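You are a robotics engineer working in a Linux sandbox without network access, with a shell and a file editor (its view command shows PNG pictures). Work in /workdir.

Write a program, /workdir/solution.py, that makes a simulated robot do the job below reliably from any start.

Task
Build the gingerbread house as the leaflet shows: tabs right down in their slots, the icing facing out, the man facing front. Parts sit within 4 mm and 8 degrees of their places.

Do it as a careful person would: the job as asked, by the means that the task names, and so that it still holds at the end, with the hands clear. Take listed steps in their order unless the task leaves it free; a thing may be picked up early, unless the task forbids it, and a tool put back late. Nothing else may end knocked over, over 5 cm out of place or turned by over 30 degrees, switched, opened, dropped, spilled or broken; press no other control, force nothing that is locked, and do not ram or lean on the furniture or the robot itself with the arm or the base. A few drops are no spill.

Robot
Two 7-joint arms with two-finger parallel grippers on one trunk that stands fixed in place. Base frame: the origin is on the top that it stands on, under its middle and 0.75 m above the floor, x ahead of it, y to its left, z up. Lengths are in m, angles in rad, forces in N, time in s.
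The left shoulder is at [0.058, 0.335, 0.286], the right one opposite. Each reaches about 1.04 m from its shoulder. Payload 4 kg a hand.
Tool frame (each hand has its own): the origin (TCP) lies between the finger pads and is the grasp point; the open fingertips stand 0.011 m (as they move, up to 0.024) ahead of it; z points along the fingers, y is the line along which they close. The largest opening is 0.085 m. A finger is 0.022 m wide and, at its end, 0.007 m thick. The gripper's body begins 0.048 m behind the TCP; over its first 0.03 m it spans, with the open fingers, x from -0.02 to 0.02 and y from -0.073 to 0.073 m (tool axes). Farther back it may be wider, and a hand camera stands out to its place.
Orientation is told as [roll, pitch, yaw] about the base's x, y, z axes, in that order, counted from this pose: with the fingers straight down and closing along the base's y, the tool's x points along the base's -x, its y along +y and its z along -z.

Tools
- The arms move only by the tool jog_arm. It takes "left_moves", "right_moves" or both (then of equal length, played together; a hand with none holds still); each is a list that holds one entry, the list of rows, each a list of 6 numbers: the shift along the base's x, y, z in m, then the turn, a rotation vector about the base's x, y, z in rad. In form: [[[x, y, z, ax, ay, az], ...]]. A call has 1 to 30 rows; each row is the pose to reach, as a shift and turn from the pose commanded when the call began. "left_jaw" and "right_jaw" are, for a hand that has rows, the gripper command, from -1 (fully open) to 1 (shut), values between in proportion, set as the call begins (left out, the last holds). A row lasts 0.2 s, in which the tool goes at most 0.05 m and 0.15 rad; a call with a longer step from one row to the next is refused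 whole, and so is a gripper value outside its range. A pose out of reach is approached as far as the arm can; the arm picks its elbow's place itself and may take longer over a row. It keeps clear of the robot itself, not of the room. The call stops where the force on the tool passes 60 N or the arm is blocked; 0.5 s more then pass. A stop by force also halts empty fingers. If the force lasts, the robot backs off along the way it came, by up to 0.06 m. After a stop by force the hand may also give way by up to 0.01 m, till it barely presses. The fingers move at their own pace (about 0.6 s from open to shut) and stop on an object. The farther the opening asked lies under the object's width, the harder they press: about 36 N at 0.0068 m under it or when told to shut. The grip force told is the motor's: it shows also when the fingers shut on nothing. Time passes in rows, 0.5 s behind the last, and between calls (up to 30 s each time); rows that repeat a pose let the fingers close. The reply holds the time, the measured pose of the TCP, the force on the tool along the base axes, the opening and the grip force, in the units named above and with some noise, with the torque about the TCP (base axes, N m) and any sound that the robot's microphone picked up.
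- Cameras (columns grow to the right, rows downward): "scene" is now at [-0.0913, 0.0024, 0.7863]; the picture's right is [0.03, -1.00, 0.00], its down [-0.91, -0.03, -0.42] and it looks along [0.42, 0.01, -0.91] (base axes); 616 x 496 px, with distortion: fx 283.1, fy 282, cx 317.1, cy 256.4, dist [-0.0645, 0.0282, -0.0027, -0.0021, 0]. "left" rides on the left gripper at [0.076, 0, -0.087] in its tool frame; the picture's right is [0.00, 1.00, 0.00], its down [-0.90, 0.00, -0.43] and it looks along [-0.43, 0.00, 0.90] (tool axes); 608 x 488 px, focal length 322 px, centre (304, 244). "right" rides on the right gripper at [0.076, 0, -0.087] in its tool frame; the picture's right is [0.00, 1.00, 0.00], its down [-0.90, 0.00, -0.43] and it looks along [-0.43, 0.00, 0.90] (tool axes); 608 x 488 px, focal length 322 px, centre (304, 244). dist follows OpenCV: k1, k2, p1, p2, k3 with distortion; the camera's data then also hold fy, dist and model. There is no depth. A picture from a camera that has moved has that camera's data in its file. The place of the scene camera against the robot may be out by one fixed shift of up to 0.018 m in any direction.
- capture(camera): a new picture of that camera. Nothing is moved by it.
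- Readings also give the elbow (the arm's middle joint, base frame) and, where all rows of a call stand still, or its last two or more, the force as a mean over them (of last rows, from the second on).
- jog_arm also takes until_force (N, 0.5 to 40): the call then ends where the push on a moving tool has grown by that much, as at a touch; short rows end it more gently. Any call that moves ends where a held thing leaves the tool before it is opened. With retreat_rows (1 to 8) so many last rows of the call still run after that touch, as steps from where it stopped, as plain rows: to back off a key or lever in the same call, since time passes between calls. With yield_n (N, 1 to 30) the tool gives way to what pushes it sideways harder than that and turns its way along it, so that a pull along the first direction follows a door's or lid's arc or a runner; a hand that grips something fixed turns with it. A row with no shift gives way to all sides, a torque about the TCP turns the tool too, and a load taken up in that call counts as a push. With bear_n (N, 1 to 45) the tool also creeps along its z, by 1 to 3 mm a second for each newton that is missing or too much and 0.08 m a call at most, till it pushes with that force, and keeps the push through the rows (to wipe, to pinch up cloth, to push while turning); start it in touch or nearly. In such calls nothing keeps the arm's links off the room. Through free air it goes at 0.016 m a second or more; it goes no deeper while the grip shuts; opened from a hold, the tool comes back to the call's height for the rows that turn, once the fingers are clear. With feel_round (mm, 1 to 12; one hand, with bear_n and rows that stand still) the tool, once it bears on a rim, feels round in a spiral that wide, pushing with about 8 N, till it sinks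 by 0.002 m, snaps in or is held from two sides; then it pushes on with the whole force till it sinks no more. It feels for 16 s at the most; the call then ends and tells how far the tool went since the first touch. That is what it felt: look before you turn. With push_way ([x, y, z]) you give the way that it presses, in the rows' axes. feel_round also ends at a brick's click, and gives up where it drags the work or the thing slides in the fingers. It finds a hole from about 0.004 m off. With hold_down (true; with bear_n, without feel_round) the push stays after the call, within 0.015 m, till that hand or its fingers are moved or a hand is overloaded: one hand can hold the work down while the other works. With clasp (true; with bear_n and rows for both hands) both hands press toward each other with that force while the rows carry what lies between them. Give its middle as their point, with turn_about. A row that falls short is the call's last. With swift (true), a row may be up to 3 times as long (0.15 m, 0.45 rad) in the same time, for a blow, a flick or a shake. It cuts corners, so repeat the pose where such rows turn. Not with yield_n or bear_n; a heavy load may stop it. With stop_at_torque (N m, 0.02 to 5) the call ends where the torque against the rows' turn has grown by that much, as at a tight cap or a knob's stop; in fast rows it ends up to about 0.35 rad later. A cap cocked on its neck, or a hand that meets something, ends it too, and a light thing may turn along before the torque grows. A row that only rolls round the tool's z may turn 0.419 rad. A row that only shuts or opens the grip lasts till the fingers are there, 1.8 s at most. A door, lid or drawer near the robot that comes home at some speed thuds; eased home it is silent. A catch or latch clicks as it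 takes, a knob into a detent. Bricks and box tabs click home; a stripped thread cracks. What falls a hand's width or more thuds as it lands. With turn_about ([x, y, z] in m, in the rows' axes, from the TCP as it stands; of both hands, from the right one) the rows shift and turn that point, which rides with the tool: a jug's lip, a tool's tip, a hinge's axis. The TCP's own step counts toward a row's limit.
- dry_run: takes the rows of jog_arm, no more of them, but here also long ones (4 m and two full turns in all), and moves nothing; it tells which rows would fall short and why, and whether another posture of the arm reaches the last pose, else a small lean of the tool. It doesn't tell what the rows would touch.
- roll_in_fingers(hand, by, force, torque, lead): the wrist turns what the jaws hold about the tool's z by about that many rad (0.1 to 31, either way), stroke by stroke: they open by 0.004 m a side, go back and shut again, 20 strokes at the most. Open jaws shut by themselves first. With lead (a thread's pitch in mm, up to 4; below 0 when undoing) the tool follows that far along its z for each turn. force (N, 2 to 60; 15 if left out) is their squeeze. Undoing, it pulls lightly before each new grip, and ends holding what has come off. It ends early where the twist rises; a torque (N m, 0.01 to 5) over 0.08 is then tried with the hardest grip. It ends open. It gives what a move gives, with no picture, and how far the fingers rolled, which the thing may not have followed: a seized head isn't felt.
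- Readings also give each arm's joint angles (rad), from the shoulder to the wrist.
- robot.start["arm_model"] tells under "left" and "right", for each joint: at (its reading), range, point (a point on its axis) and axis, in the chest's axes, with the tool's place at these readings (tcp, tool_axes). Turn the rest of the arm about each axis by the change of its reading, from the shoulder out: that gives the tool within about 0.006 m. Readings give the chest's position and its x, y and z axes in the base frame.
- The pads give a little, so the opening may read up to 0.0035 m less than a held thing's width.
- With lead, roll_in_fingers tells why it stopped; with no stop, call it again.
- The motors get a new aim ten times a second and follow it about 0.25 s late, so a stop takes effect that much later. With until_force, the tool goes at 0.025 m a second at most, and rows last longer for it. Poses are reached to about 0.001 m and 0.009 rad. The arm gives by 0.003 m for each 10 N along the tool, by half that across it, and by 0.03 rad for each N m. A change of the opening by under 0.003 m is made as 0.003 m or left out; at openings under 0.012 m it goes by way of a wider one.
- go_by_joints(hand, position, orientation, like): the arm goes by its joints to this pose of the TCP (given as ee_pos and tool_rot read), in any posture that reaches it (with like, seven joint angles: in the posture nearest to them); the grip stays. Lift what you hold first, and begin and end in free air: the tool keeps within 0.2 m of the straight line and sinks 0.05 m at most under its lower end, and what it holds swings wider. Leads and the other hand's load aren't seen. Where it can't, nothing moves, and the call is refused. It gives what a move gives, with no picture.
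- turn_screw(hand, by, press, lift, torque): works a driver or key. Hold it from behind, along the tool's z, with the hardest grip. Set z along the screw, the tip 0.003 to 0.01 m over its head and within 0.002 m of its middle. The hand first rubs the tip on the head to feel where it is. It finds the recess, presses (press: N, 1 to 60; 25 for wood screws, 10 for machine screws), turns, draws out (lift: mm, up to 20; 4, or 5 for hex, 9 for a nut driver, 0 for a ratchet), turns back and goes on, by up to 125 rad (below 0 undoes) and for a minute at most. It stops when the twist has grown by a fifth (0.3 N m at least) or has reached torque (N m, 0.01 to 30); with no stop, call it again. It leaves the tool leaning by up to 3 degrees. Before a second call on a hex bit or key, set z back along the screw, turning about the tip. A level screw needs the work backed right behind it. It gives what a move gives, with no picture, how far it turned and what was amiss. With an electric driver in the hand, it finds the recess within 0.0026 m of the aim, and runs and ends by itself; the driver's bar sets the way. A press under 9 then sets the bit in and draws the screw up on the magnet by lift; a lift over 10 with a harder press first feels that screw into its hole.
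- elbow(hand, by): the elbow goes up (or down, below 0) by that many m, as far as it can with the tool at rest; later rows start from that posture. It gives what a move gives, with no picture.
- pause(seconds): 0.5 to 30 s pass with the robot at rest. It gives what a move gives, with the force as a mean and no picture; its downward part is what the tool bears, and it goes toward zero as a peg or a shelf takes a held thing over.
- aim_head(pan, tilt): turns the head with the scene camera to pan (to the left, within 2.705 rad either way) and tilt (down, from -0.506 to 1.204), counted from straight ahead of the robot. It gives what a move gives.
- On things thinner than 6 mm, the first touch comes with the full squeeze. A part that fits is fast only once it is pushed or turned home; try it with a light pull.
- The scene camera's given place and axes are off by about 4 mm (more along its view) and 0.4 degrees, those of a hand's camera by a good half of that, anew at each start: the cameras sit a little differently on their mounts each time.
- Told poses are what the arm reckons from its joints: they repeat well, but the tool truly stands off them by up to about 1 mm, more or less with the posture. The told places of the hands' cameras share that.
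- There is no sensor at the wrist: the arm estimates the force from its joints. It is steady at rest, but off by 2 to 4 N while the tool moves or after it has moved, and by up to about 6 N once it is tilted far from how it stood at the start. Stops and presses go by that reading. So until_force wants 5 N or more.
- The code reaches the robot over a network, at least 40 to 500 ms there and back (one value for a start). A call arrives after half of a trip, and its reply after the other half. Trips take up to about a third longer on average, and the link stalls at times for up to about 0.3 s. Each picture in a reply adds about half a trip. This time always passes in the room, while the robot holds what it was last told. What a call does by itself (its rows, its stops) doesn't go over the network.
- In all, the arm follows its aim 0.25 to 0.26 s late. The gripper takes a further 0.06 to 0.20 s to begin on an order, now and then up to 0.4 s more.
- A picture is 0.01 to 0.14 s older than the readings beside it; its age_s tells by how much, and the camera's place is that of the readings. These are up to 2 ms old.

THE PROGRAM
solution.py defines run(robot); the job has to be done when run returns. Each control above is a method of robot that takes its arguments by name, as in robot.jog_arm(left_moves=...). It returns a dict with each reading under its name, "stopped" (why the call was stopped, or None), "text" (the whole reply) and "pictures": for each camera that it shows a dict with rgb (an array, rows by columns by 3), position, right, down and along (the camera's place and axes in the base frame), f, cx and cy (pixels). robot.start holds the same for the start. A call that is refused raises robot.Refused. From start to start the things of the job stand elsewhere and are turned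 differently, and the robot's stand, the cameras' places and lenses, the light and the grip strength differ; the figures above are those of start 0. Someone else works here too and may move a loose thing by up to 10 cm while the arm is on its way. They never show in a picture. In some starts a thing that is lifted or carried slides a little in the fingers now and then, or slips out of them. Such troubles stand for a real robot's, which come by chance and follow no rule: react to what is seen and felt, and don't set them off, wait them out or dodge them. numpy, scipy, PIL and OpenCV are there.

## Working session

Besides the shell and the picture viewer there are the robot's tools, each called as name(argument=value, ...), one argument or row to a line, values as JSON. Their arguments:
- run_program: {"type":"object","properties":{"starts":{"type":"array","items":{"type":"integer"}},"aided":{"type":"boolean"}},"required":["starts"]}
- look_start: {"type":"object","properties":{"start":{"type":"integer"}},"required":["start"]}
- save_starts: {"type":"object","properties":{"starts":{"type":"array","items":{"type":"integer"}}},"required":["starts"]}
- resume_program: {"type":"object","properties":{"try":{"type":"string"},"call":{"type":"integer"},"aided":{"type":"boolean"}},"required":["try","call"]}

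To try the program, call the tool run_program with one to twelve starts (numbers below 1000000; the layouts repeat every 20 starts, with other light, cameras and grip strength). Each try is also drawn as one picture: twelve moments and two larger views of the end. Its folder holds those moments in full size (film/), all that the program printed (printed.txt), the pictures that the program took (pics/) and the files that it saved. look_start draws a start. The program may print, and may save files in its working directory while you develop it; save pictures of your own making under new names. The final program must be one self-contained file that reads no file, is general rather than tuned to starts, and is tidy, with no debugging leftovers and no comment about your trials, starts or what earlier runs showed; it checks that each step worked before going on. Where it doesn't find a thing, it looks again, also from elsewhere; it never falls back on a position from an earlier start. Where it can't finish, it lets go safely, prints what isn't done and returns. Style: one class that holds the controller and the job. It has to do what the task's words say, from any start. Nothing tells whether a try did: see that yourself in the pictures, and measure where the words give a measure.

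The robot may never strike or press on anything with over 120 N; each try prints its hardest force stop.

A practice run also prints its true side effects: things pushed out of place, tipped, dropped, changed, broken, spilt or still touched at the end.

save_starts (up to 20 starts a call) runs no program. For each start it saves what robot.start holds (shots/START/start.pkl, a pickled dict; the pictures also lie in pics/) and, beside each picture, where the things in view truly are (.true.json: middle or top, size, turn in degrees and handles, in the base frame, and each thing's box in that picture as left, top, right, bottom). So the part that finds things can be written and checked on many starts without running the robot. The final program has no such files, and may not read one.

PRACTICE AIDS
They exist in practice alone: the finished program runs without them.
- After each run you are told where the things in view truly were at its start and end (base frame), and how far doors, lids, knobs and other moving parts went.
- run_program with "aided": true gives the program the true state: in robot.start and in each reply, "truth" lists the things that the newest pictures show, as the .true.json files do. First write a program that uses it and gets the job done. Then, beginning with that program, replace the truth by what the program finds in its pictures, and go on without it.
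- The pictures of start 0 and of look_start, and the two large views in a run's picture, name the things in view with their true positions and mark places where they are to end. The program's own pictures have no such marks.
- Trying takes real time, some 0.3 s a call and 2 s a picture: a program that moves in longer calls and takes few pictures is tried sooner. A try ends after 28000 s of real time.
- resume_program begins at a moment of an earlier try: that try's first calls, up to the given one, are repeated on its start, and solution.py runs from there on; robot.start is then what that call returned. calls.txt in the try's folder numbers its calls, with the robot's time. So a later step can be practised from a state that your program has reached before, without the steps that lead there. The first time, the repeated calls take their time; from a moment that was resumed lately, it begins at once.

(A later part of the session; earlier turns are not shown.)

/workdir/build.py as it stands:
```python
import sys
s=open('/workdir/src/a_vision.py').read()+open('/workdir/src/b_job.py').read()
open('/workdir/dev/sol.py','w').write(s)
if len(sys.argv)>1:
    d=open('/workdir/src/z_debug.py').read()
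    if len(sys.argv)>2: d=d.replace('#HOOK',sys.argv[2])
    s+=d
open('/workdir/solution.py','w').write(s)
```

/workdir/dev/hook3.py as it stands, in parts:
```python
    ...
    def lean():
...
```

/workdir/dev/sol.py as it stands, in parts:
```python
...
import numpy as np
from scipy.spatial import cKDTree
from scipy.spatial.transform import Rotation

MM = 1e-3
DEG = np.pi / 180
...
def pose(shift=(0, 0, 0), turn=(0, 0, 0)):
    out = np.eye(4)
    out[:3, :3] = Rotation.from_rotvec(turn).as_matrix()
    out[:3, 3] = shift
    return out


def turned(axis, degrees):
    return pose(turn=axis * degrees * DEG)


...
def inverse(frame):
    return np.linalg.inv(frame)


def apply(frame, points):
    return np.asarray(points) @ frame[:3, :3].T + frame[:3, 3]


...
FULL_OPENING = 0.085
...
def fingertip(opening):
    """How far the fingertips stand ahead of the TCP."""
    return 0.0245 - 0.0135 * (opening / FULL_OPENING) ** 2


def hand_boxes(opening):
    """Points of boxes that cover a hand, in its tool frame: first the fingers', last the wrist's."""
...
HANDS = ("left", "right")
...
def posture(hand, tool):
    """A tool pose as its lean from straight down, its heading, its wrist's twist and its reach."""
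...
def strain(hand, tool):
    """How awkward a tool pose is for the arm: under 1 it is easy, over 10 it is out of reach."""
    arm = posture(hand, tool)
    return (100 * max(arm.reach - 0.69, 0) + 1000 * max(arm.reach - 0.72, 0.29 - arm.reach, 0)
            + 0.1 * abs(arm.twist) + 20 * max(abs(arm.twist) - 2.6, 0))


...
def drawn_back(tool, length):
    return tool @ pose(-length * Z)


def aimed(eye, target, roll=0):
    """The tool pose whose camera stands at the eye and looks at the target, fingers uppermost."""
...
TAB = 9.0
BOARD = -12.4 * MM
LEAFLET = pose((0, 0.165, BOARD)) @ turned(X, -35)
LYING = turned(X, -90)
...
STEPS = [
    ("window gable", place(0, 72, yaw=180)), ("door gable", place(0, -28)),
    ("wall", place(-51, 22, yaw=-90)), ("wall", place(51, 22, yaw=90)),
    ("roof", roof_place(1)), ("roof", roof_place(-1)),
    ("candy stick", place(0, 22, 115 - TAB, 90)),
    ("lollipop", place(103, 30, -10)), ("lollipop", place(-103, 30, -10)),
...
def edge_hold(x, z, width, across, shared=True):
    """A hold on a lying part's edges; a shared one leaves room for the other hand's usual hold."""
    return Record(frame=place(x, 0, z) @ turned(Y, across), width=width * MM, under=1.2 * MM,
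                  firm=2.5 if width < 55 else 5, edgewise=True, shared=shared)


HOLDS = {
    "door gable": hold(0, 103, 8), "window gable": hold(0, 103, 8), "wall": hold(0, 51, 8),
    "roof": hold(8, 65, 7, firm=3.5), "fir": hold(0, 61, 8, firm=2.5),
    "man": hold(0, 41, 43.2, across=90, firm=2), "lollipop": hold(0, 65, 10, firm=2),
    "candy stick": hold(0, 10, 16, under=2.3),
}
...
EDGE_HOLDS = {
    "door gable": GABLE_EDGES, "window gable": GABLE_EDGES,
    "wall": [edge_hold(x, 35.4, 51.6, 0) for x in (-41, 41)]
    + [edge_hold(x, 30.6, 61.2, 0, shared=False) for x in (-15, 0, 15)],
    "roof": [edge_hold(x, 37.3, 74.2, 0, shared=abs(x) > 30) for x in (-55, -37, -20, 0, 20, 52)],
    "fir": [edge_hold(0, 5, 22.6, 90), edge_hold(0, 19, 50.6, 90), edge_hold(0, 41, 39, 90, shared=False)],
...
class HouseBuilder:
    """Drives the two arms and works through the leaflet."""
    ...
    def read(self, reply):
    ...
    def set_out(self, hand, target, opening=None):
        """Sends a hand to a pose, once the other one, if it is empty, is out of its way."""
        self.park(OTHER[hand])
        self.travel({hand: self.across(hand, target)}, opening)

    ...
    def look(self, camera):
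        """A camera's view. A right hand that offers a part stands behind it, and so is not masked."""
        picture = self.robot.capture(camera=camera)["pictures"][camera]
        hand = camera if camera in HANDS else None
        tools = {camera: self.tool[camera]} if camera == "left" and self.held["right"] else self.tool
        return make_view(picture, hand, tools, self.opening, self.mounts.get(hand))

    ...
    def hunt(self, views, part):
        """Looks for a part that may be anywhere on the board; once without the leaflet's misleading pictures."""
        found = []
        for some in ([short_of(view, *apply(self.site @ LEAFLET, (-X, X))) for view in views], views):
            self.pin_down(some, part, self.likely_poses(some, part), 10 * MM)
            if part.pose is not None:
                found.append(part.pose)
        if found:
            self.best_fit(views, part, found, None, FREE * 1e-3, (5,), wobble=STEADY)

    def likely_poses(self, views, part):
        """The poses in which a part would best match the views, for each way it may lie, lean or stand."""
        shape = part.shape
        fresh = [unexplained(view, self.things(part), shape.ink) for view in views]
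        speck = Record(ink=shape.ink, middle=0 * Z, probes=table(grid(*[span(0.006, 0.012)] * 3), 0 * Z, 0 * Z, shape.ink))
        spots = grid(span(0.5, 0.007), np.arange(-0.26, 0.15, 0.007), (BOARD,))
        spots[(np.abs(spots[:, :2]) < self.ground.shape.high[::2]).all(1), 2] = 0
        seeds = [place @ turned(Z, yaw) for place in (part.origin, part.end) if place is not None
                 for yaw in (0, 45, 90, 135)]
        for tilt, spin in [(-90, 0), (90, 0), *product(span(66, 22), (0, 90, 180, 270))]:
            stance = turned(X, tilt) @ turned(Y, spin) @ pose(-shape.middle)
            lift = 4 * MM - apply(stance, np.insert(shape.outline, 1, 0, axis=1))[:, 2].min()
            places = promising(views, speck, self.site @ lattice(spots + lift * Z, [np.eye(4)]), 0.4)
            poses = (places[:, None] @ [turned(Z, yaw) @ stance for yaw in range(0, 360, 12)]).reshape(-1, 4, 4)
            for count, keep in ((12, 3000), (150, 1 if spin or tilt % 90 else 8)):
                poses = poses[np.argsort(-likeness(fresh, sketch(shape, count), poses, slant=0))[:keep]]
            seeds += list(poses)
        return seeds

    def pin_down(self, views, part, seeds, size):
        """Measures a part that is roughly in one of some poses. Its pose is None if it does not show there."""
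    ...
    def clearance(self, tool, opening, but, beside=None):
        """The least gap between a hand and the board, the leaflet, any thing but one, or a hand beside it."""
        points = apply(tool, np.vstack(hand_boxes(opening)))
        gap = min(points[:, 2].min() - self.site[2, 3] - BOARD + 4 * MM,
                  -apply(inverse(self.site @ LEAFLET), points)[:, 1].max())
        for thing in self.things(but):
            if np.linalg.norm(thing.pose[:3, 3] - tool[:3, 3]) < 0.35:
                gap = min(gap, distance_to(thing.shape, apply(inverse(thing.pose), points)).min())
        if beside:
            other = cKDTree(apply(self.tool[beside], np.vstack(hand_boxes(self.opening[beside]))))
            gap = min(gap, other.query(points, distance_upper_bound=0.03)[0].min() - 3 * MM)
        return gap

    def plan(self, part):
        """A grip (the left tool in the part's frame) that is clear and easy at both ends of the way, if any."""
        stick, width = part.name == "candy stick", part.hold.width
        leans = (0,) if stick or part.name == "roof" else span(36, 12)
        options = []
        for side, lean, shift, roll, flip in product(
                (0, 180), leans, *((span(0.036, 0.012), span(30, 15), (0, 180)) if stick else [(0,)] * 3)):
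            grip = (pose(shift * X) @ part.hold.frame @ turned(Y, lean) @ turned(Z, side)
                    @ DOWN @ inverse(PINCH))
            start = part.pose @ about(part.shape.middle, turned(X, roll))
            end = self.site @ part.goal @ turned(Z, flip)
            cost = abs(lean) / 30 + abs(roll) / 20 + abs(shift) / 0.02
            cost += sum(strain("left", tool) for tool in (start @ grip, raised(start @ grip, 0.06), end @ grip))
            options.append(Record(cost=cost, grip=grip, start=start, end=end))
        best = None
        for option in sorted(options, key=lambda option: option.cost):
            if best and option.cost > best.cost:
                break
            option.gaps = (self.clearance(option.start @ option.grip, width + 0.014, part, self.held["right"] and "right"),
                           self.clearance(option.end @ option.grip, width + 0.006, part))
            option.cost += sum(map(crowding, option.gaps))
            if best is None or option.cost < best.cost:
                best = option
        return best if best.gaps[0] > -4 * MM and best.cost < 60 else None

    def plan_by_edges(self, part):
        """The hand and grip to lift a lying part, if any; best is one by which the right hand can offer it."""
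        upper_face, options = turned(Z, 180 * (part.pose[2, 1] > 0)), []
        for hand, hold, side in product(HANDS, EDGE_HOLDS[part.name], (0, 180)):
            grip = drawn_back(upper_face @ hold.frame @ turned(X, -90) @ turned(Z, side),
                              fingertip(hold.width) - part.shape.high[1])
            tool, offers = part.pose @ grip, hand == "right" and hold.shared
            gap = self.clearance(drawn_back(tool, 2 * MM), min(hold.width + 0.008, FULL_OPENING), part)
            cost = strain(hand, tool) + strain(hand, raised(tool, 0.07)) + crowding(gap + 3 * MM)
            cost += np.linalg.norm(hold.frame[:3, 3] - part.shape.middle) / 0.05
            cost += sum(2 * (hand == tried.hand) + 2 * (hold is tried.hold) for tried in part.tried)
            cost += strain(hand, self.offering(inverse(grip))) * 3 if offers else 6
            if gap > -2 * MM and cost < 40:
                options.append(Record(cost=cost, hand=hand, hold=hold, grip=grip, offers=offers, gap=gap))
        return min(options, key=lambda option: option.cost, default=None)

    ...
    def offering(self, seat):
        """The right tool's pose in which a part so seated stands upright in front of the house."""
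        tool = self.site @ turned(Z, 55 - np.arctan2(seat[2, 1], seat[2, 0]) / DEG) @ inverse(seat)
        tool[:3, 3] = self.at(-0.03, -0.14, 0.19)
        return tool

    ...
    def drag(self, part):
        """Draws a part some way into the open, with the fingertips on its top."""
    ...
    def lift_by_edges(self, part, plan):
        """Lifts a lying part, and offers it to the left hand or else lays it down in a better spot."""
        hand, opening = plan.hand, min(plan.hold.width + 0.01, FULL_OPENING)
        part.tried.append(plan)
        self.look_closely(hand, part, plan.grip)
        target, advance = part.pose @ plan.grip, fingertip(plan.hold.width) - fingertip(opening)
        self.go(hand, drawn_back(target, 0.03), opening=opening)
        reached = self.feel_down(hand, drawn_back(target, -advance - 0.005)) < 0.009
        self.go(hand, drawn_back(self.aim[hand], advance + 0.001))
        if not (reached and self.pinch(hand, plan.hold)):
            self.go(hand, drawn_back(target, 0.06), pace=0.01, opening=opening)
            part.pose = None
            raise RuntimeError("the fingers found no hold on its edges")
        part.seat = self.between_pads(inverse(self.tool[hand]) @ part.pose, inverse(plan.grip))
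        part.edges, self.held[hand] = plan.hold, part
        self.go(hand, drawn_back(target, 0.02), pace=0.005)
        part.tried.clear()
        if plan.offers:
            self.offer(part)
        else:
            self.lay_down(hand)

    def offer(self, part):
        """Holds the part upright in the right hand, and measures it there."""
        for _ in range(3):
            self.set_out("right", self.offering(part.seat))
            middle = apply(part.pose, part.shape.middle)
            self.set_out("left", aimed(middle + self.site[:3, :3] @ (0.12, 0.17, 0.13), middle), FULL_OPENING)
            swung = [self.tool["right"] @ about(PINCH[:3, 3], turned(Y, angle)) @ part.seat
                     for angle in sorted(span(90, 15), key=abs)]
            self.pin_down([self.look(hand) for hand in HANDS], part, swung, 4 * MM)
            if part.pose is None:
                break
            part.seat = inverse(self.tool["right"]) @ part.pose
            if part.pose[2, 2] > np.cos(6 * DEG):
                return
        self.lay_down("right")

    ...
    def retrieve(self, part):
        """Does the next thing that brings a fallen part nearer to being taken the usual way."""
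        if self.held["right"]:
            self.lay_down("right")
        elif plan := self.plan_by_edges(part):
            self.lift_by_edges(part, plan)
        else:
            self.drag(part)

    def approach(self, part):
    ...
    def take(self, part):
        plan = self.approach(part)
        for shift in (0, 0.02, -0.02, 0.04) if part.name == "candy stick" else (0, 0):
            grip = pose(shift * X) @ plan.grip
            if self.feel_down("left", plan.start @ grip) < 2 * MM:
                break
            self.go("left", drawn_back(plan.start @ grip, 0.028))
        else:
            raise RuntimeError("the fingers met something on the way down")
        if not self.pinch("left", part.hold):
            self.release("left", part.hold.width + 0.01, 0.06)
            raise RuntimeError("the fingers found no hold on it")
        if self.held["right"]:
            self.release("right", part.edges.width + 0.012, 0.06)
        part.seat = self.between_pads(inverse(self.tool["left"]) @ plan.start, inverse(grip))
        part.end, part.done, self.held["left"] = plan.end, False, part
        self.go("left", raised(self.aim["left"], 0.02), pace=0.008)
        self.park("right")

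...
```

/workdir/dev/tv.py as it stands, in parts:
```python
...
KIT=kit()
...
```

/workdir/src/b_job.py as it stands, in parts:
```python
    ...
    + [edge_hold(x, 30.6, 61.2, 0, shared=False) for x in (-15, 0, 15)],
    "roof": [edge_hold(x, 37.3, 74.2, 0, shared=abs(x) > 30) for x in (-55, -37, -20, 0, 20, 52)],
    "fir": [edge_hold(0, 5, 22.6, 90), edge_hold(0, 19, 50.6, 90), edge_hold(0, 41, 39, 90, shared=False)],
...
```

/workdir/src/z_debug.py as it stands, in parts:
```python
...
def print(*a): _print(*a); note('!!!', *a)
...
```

```bash
cd /workdir && python3 - <<'E'
def sub(s,a,b,n=1):
    assert s.count(a)==n,(a,s.count(a)); return s.replace(a,b)
s=open('src/b_job.py').read()
s=sub(s,'''            other = cKDTree(apply(self.tool[beside], np.vstack(hand_boxes(self.opening[beside]))))
            gap = min(gap, other.query(points, distance_upper_bound=0.03)[0].min() - 3 * MM)
''','''            points = apply(inverse(self.tool[beside]), points)
            for box in hand_boxes(self.opening[beside]):
                gap = min(gap, np.maximum(box.min(0) - points, points - box.max(0)).max(1).min())
''')
s=sub(s,'''            if part.pose is not None:
                found.append(part.pose)
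        if found:
''','''            if part.pose is not None and apply(inverse(self.site) @ part.pose, part.shape.middle)[1] < BACK:
                found.append(part.pose)
        part.pose = None
        if found:
''')
s=sub(s,'''BOARD = -12.4 * MM
''','''BOARD, BACK = -12.4 * MM, 0.135
''')
s=sub(s,'''np.arange(-0.26, 0.15, 0.007), (BOARD,))''','''np.arange(-0.26, BACK, 0.007), (BOARD,))''')
s=sub(s,'''best.gaps[0] > -4 * MM and''','''best.gaps[0] > -2 * MM and''')
s=sub(s,'''        else:
            raise RuntimeError("the fingers met something on the way down")
''','''        else:
            if plan.gaps[0] < 3 * MM:
                self.retrieve(part)
            raise RuntimeError("the fingers met something on the way down")
''')
s=sub(s,'''        elif plan := self.plan_by_edges(part):
            self.lift_by_edges(part, plan)
        else:
            self.drag(part)
''','''        elif len(part.tried) < 2 and (plan := self.plan_by_edges(part)):
            self.lift_by_edges(part, plan)
        else:
            part.tried.clear()
            self.drag(part)
''')
s=sub(s,'''            cost += sum(2 * (hand == tried.hand) + 2 * (hold is tried.hold) for tried in part.tried)
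''','''            cost += sum(4 * (hand == tried.hand) + 2 * (hold is tried.hold) for tried in part.tried)
''')
s=sub(s,'''drawn_back(target, -advance - 0.005)) < 0.009''','''drawn_back(target, -advance - 0.005)) < 0.003 + 2 * part.shape.high[1]''')
s=sub(s,'''[edge_hold(x, 37.3, 74.2, 0, shared''','''[edge_hold(x, 37.3, 73, 0, shared''')
s=sub(s,'''            middle = apply(part.pose, part.shape.middle)
            self.set_out("left", aimed(middle + self.site[:3, :3] @ (0.12, 0.17, 0.13), middle), FULL_OPENING)
''','''            middle, views = apply(part.pose, part.shape.middle), [self.look("right")]
            for eye in ((0.19, 0.07, 0.11), (0.03, 0.18, 0.13)):
                self.set_out("left", aimed(middle + self.site[:3, :3] @ eye, middle), FULL_OPENING)
                views.append(self.look("left"))
''')
s=sub(s,'''self.pin_down([self.look(hand) for hand in HANDS], part, swung, 4 * MM)''','''self.pin_down(views, part, swung, 4 * MM)''')
open('src/b_job.py','w').write(s)
s=open('src/a_vision.py').read()
s=sub(s,'''from scipy.spatial import cKDTree
''','')
open('src/a_vision.py','w').write(s)
E
python3 build.py && cat > dev/t26.py <<'E'
import sys; sys.path.insert(0,'/workdir/dev')
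from tv import *
import sol
from sol import *
site=pose((.4066,.053,.0244))@turned(Z,45)
B=HouseBuilder.__new__(HouseBuilder); B.site=site; B.kit=KIT; B.ground=Record(name='ground',shape=KIT['ground'],pose=site@pose(-.006*Z)@LYING); B.holders=[]
for name in ('lollipop','roof','wall','door gable','man','fir'):
  for k,hold in enumerate(EDGE_HOLDS[name]):
    if not hold.shared: continue
    for face,side in product((0,180),(0,180)):
        part=Record(name=name,shape=KIT[name],hold=HOLDS[name],goal=[g for n,g in STEPS if n==name][0]); B.parts=[part]
        grip=drawn_back(turned(Z,face)@hold.frame@turned(X,-90)@turned(Z,side),fingertip(hold.width)-part.shape.high[1])
        tool=B.offering(inverse(grip)); part.pose=tool@inverse(grip); B.tool={'right':tool}; B.opening={'right':hold.width}; B.held={'right':part}
        if strain('right',tool)>2: continue
        p=B.plan(part); mid=apply(part.pose,part.shape.middle)
        eyes=[aimed(mid+site[:3,:3]@e,mid) for e in ((0.19, 0.07, 0.11), (0.03, 0.18, 0.13),(.12,.17,.13))]
        print(name,k,face,side,'sR %.1f'%strain('right',tool),None if p is None else ('gap %.1f cost %.1f lean %d'%(p.gaps[0]*1e3,p.cost,posture('left',p.start@p.grip).lean.__abs__().max()/DEG)),*['%.2f/%.1f/%d'%(posture('left',e).reach,posture('left',e).twist,B.clearance(e,.085,None,'right')*1e3) for e in eyes])
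E
python3 dev/t26.py
```

```text
lollipop 0 0 0 sR 0.1 gap 2.3 cost 3.2 lean 0 0.61/1.4/60 0.46/2.8/64 0.49/2.1/82
lollipop 0 0 180 sR 0.2 gap 2.3 cost 3.2 lean 0 0.61/1.4/60 0.46/2.8/64 0.49/2.1/82
lollipop 0 180 0 sR 0.1 gap 2.3 cost 3.2 lean 0 0.61/1.4/60 0.46/2.8/64 0.49/2.1/82
lollipop 0 180 180 sR 0.2 gap 2.3 cost 3.2 lean 0 0.61/1.4/60 0.46/2.8/64 0.49/2.1/82
roof 0 0 0 sR 0.0 gap 23.0 cost 2.2 lean 0 0.66/1.4/50 0.49/2.7/35 0.53/2.0/78
roof 0 180 0 sR 0.0 gap 7.0 cost 1.7 lean 0 0.66/1.4/50 0.49/2.7/35 0.53/2.0/78
roof 1 0 0 sR 0.0 gap 5.0 cost 2.2 lean 0 0.65/1.4/50 0.48/2.7/35 0.52/2.0/78
roof 1 180 0 sR 0.0 gap -1.0 cost 10.2 lean 0 0.65/1.4/50 0.48/2.7/35 0.52/2.0/78
roof 5 0 0 sR 0.0 gap 4.0 cost 1.7 lean 0 0.57/1.4/34 0.44/2.9/48 0.46/2.1/78
roof 5 180 0 sR 0.0 gap 20.0 cost 0.2 lean 0 0.57/1.4/34 0.44/2.9/48 0.46/2.1/78
wall 0 0 0 sR 0.0 gap 1.0 cost 5.8 lean 0 0.65/1.4/60 0.48/2.7/38 0.52/2.0/77
wall 0 180 0 sR 0.0 gap 1.0 cost 6.1 lean 0 0.65/1.4/60 0.48/2.7/38 0.52/2.0/77
wall 1 0 0 sR 0.0 gap 11.4 cost 0.7 lean 11 0.58/1.4/36 0.44/2.9/53 0.46/2.1/77
wall 1 180 0 sR 0.0 gap 11.4 cost 0.9 lean 11 0.58/1.4/36 0.44/2.9/53 0.46/2.1/77
door gable 0 0 0 sR 0.1 gap 62.1 cost 0.8 lean 11 0.65/1.4/75 0.50/2.8/63 0.53/2.1/88
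door gable 0 0 180 sR 0.2 gap 44.0 cost 0.8 lean 11 0.65/1.4/75 0.50/2.8/63 0.53/2.1/88
door gable 0 180 0 sR 0.1 gap 62.1 cost 0.8 lean 11 0.65/1.4/75 0.50/2.8/63 0.53/2.1/88
door gable 0 180 180 sR 0.2 gap 44.0 cost 0.8 lean 11 0.65/1.4/75 0.50/2.8/63 0.53/2.1/88
man 0 0 0 sR 0.1 gap 17.1 cost 0.1 lean 0 0.62/1.4/72 0.47/2.8/67 0.51/2.1/94
man 0 0 180 sR 0.2 gap 16.5 cost 0.1 lean 0 0.62/1.4/72 0.47/2.8/67 0.51/2.1/94
man 0 180 0 sR 0.1 gap 17.1 cost 0.5 lean 0 0.62/1.4/73 0.47/2.8/67 0.51/2.1/94
man 0 180 180 sR 0.2 gap 17.1 cost 0.5 lean 0 0.62/1.4/73 0.47/2.8/67 0.51/2.1/94
fir 0 0 0 sR 0.1 gap 32.0 cost 0.3 lean 0 0.63/1.4/79 0.48/2.8/69 0.51/2.1/95
fir 0 0 180 sR 0.2 gap 19.5 cost 0.3 lean 0 0.63/1.4/79 0.48/2.8/69 0.51/2.1/95
fir 0 180 0 sR 0.1 gap 32.0 cost 0.3 lean 0 0.63/1.4/80 0.48/2.8/69 0.51/2.1/95
fir 0 180 180 sR 0.2 gap 19.5 cost 0.3 lean 0 0.63/1.4/80 0.48/2.8/69 0.51/2.1/95
fir 1 0 0 sR 0.1 gap 20.9 cost 0.3 lean 0 0.62/1.4/79 0.47/2.8/69 0.51/2.1/95
fir 1 0 180 sR 0.2 gap 15.7 cost 0.3 lean 0 0.62/1.4/79 0.47/2.8/69 0.51/2.1/95
fir 1 180 0 sR 0.1 gap 20.9 cost 0.3 lean 0 0.62/1.4/80 0.47/2.8/69 0.51/2.1/95
fir 1 180 180 sR 0.2 gap 15.7 cost 0.3 lean 0 0.62/1.4/80 0.47/2.8/69 0.51/2.1/95
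```

```bash
cd /workdir && sed -i 's/for eye in ((0.19, 0.07, 0.11), (0.03, 0.18, 0.13)):/for eye in ((0.19, 0.06, 0.11), (0.1, 0.18, 0.13)):/; s/for x in (-55, -37, -20, 0, 20, 52)/for x in (-55, -40, -20, 0, 20, 52)/' src/b_job.py && python3 build.py debug
```

```text
(no output)
```

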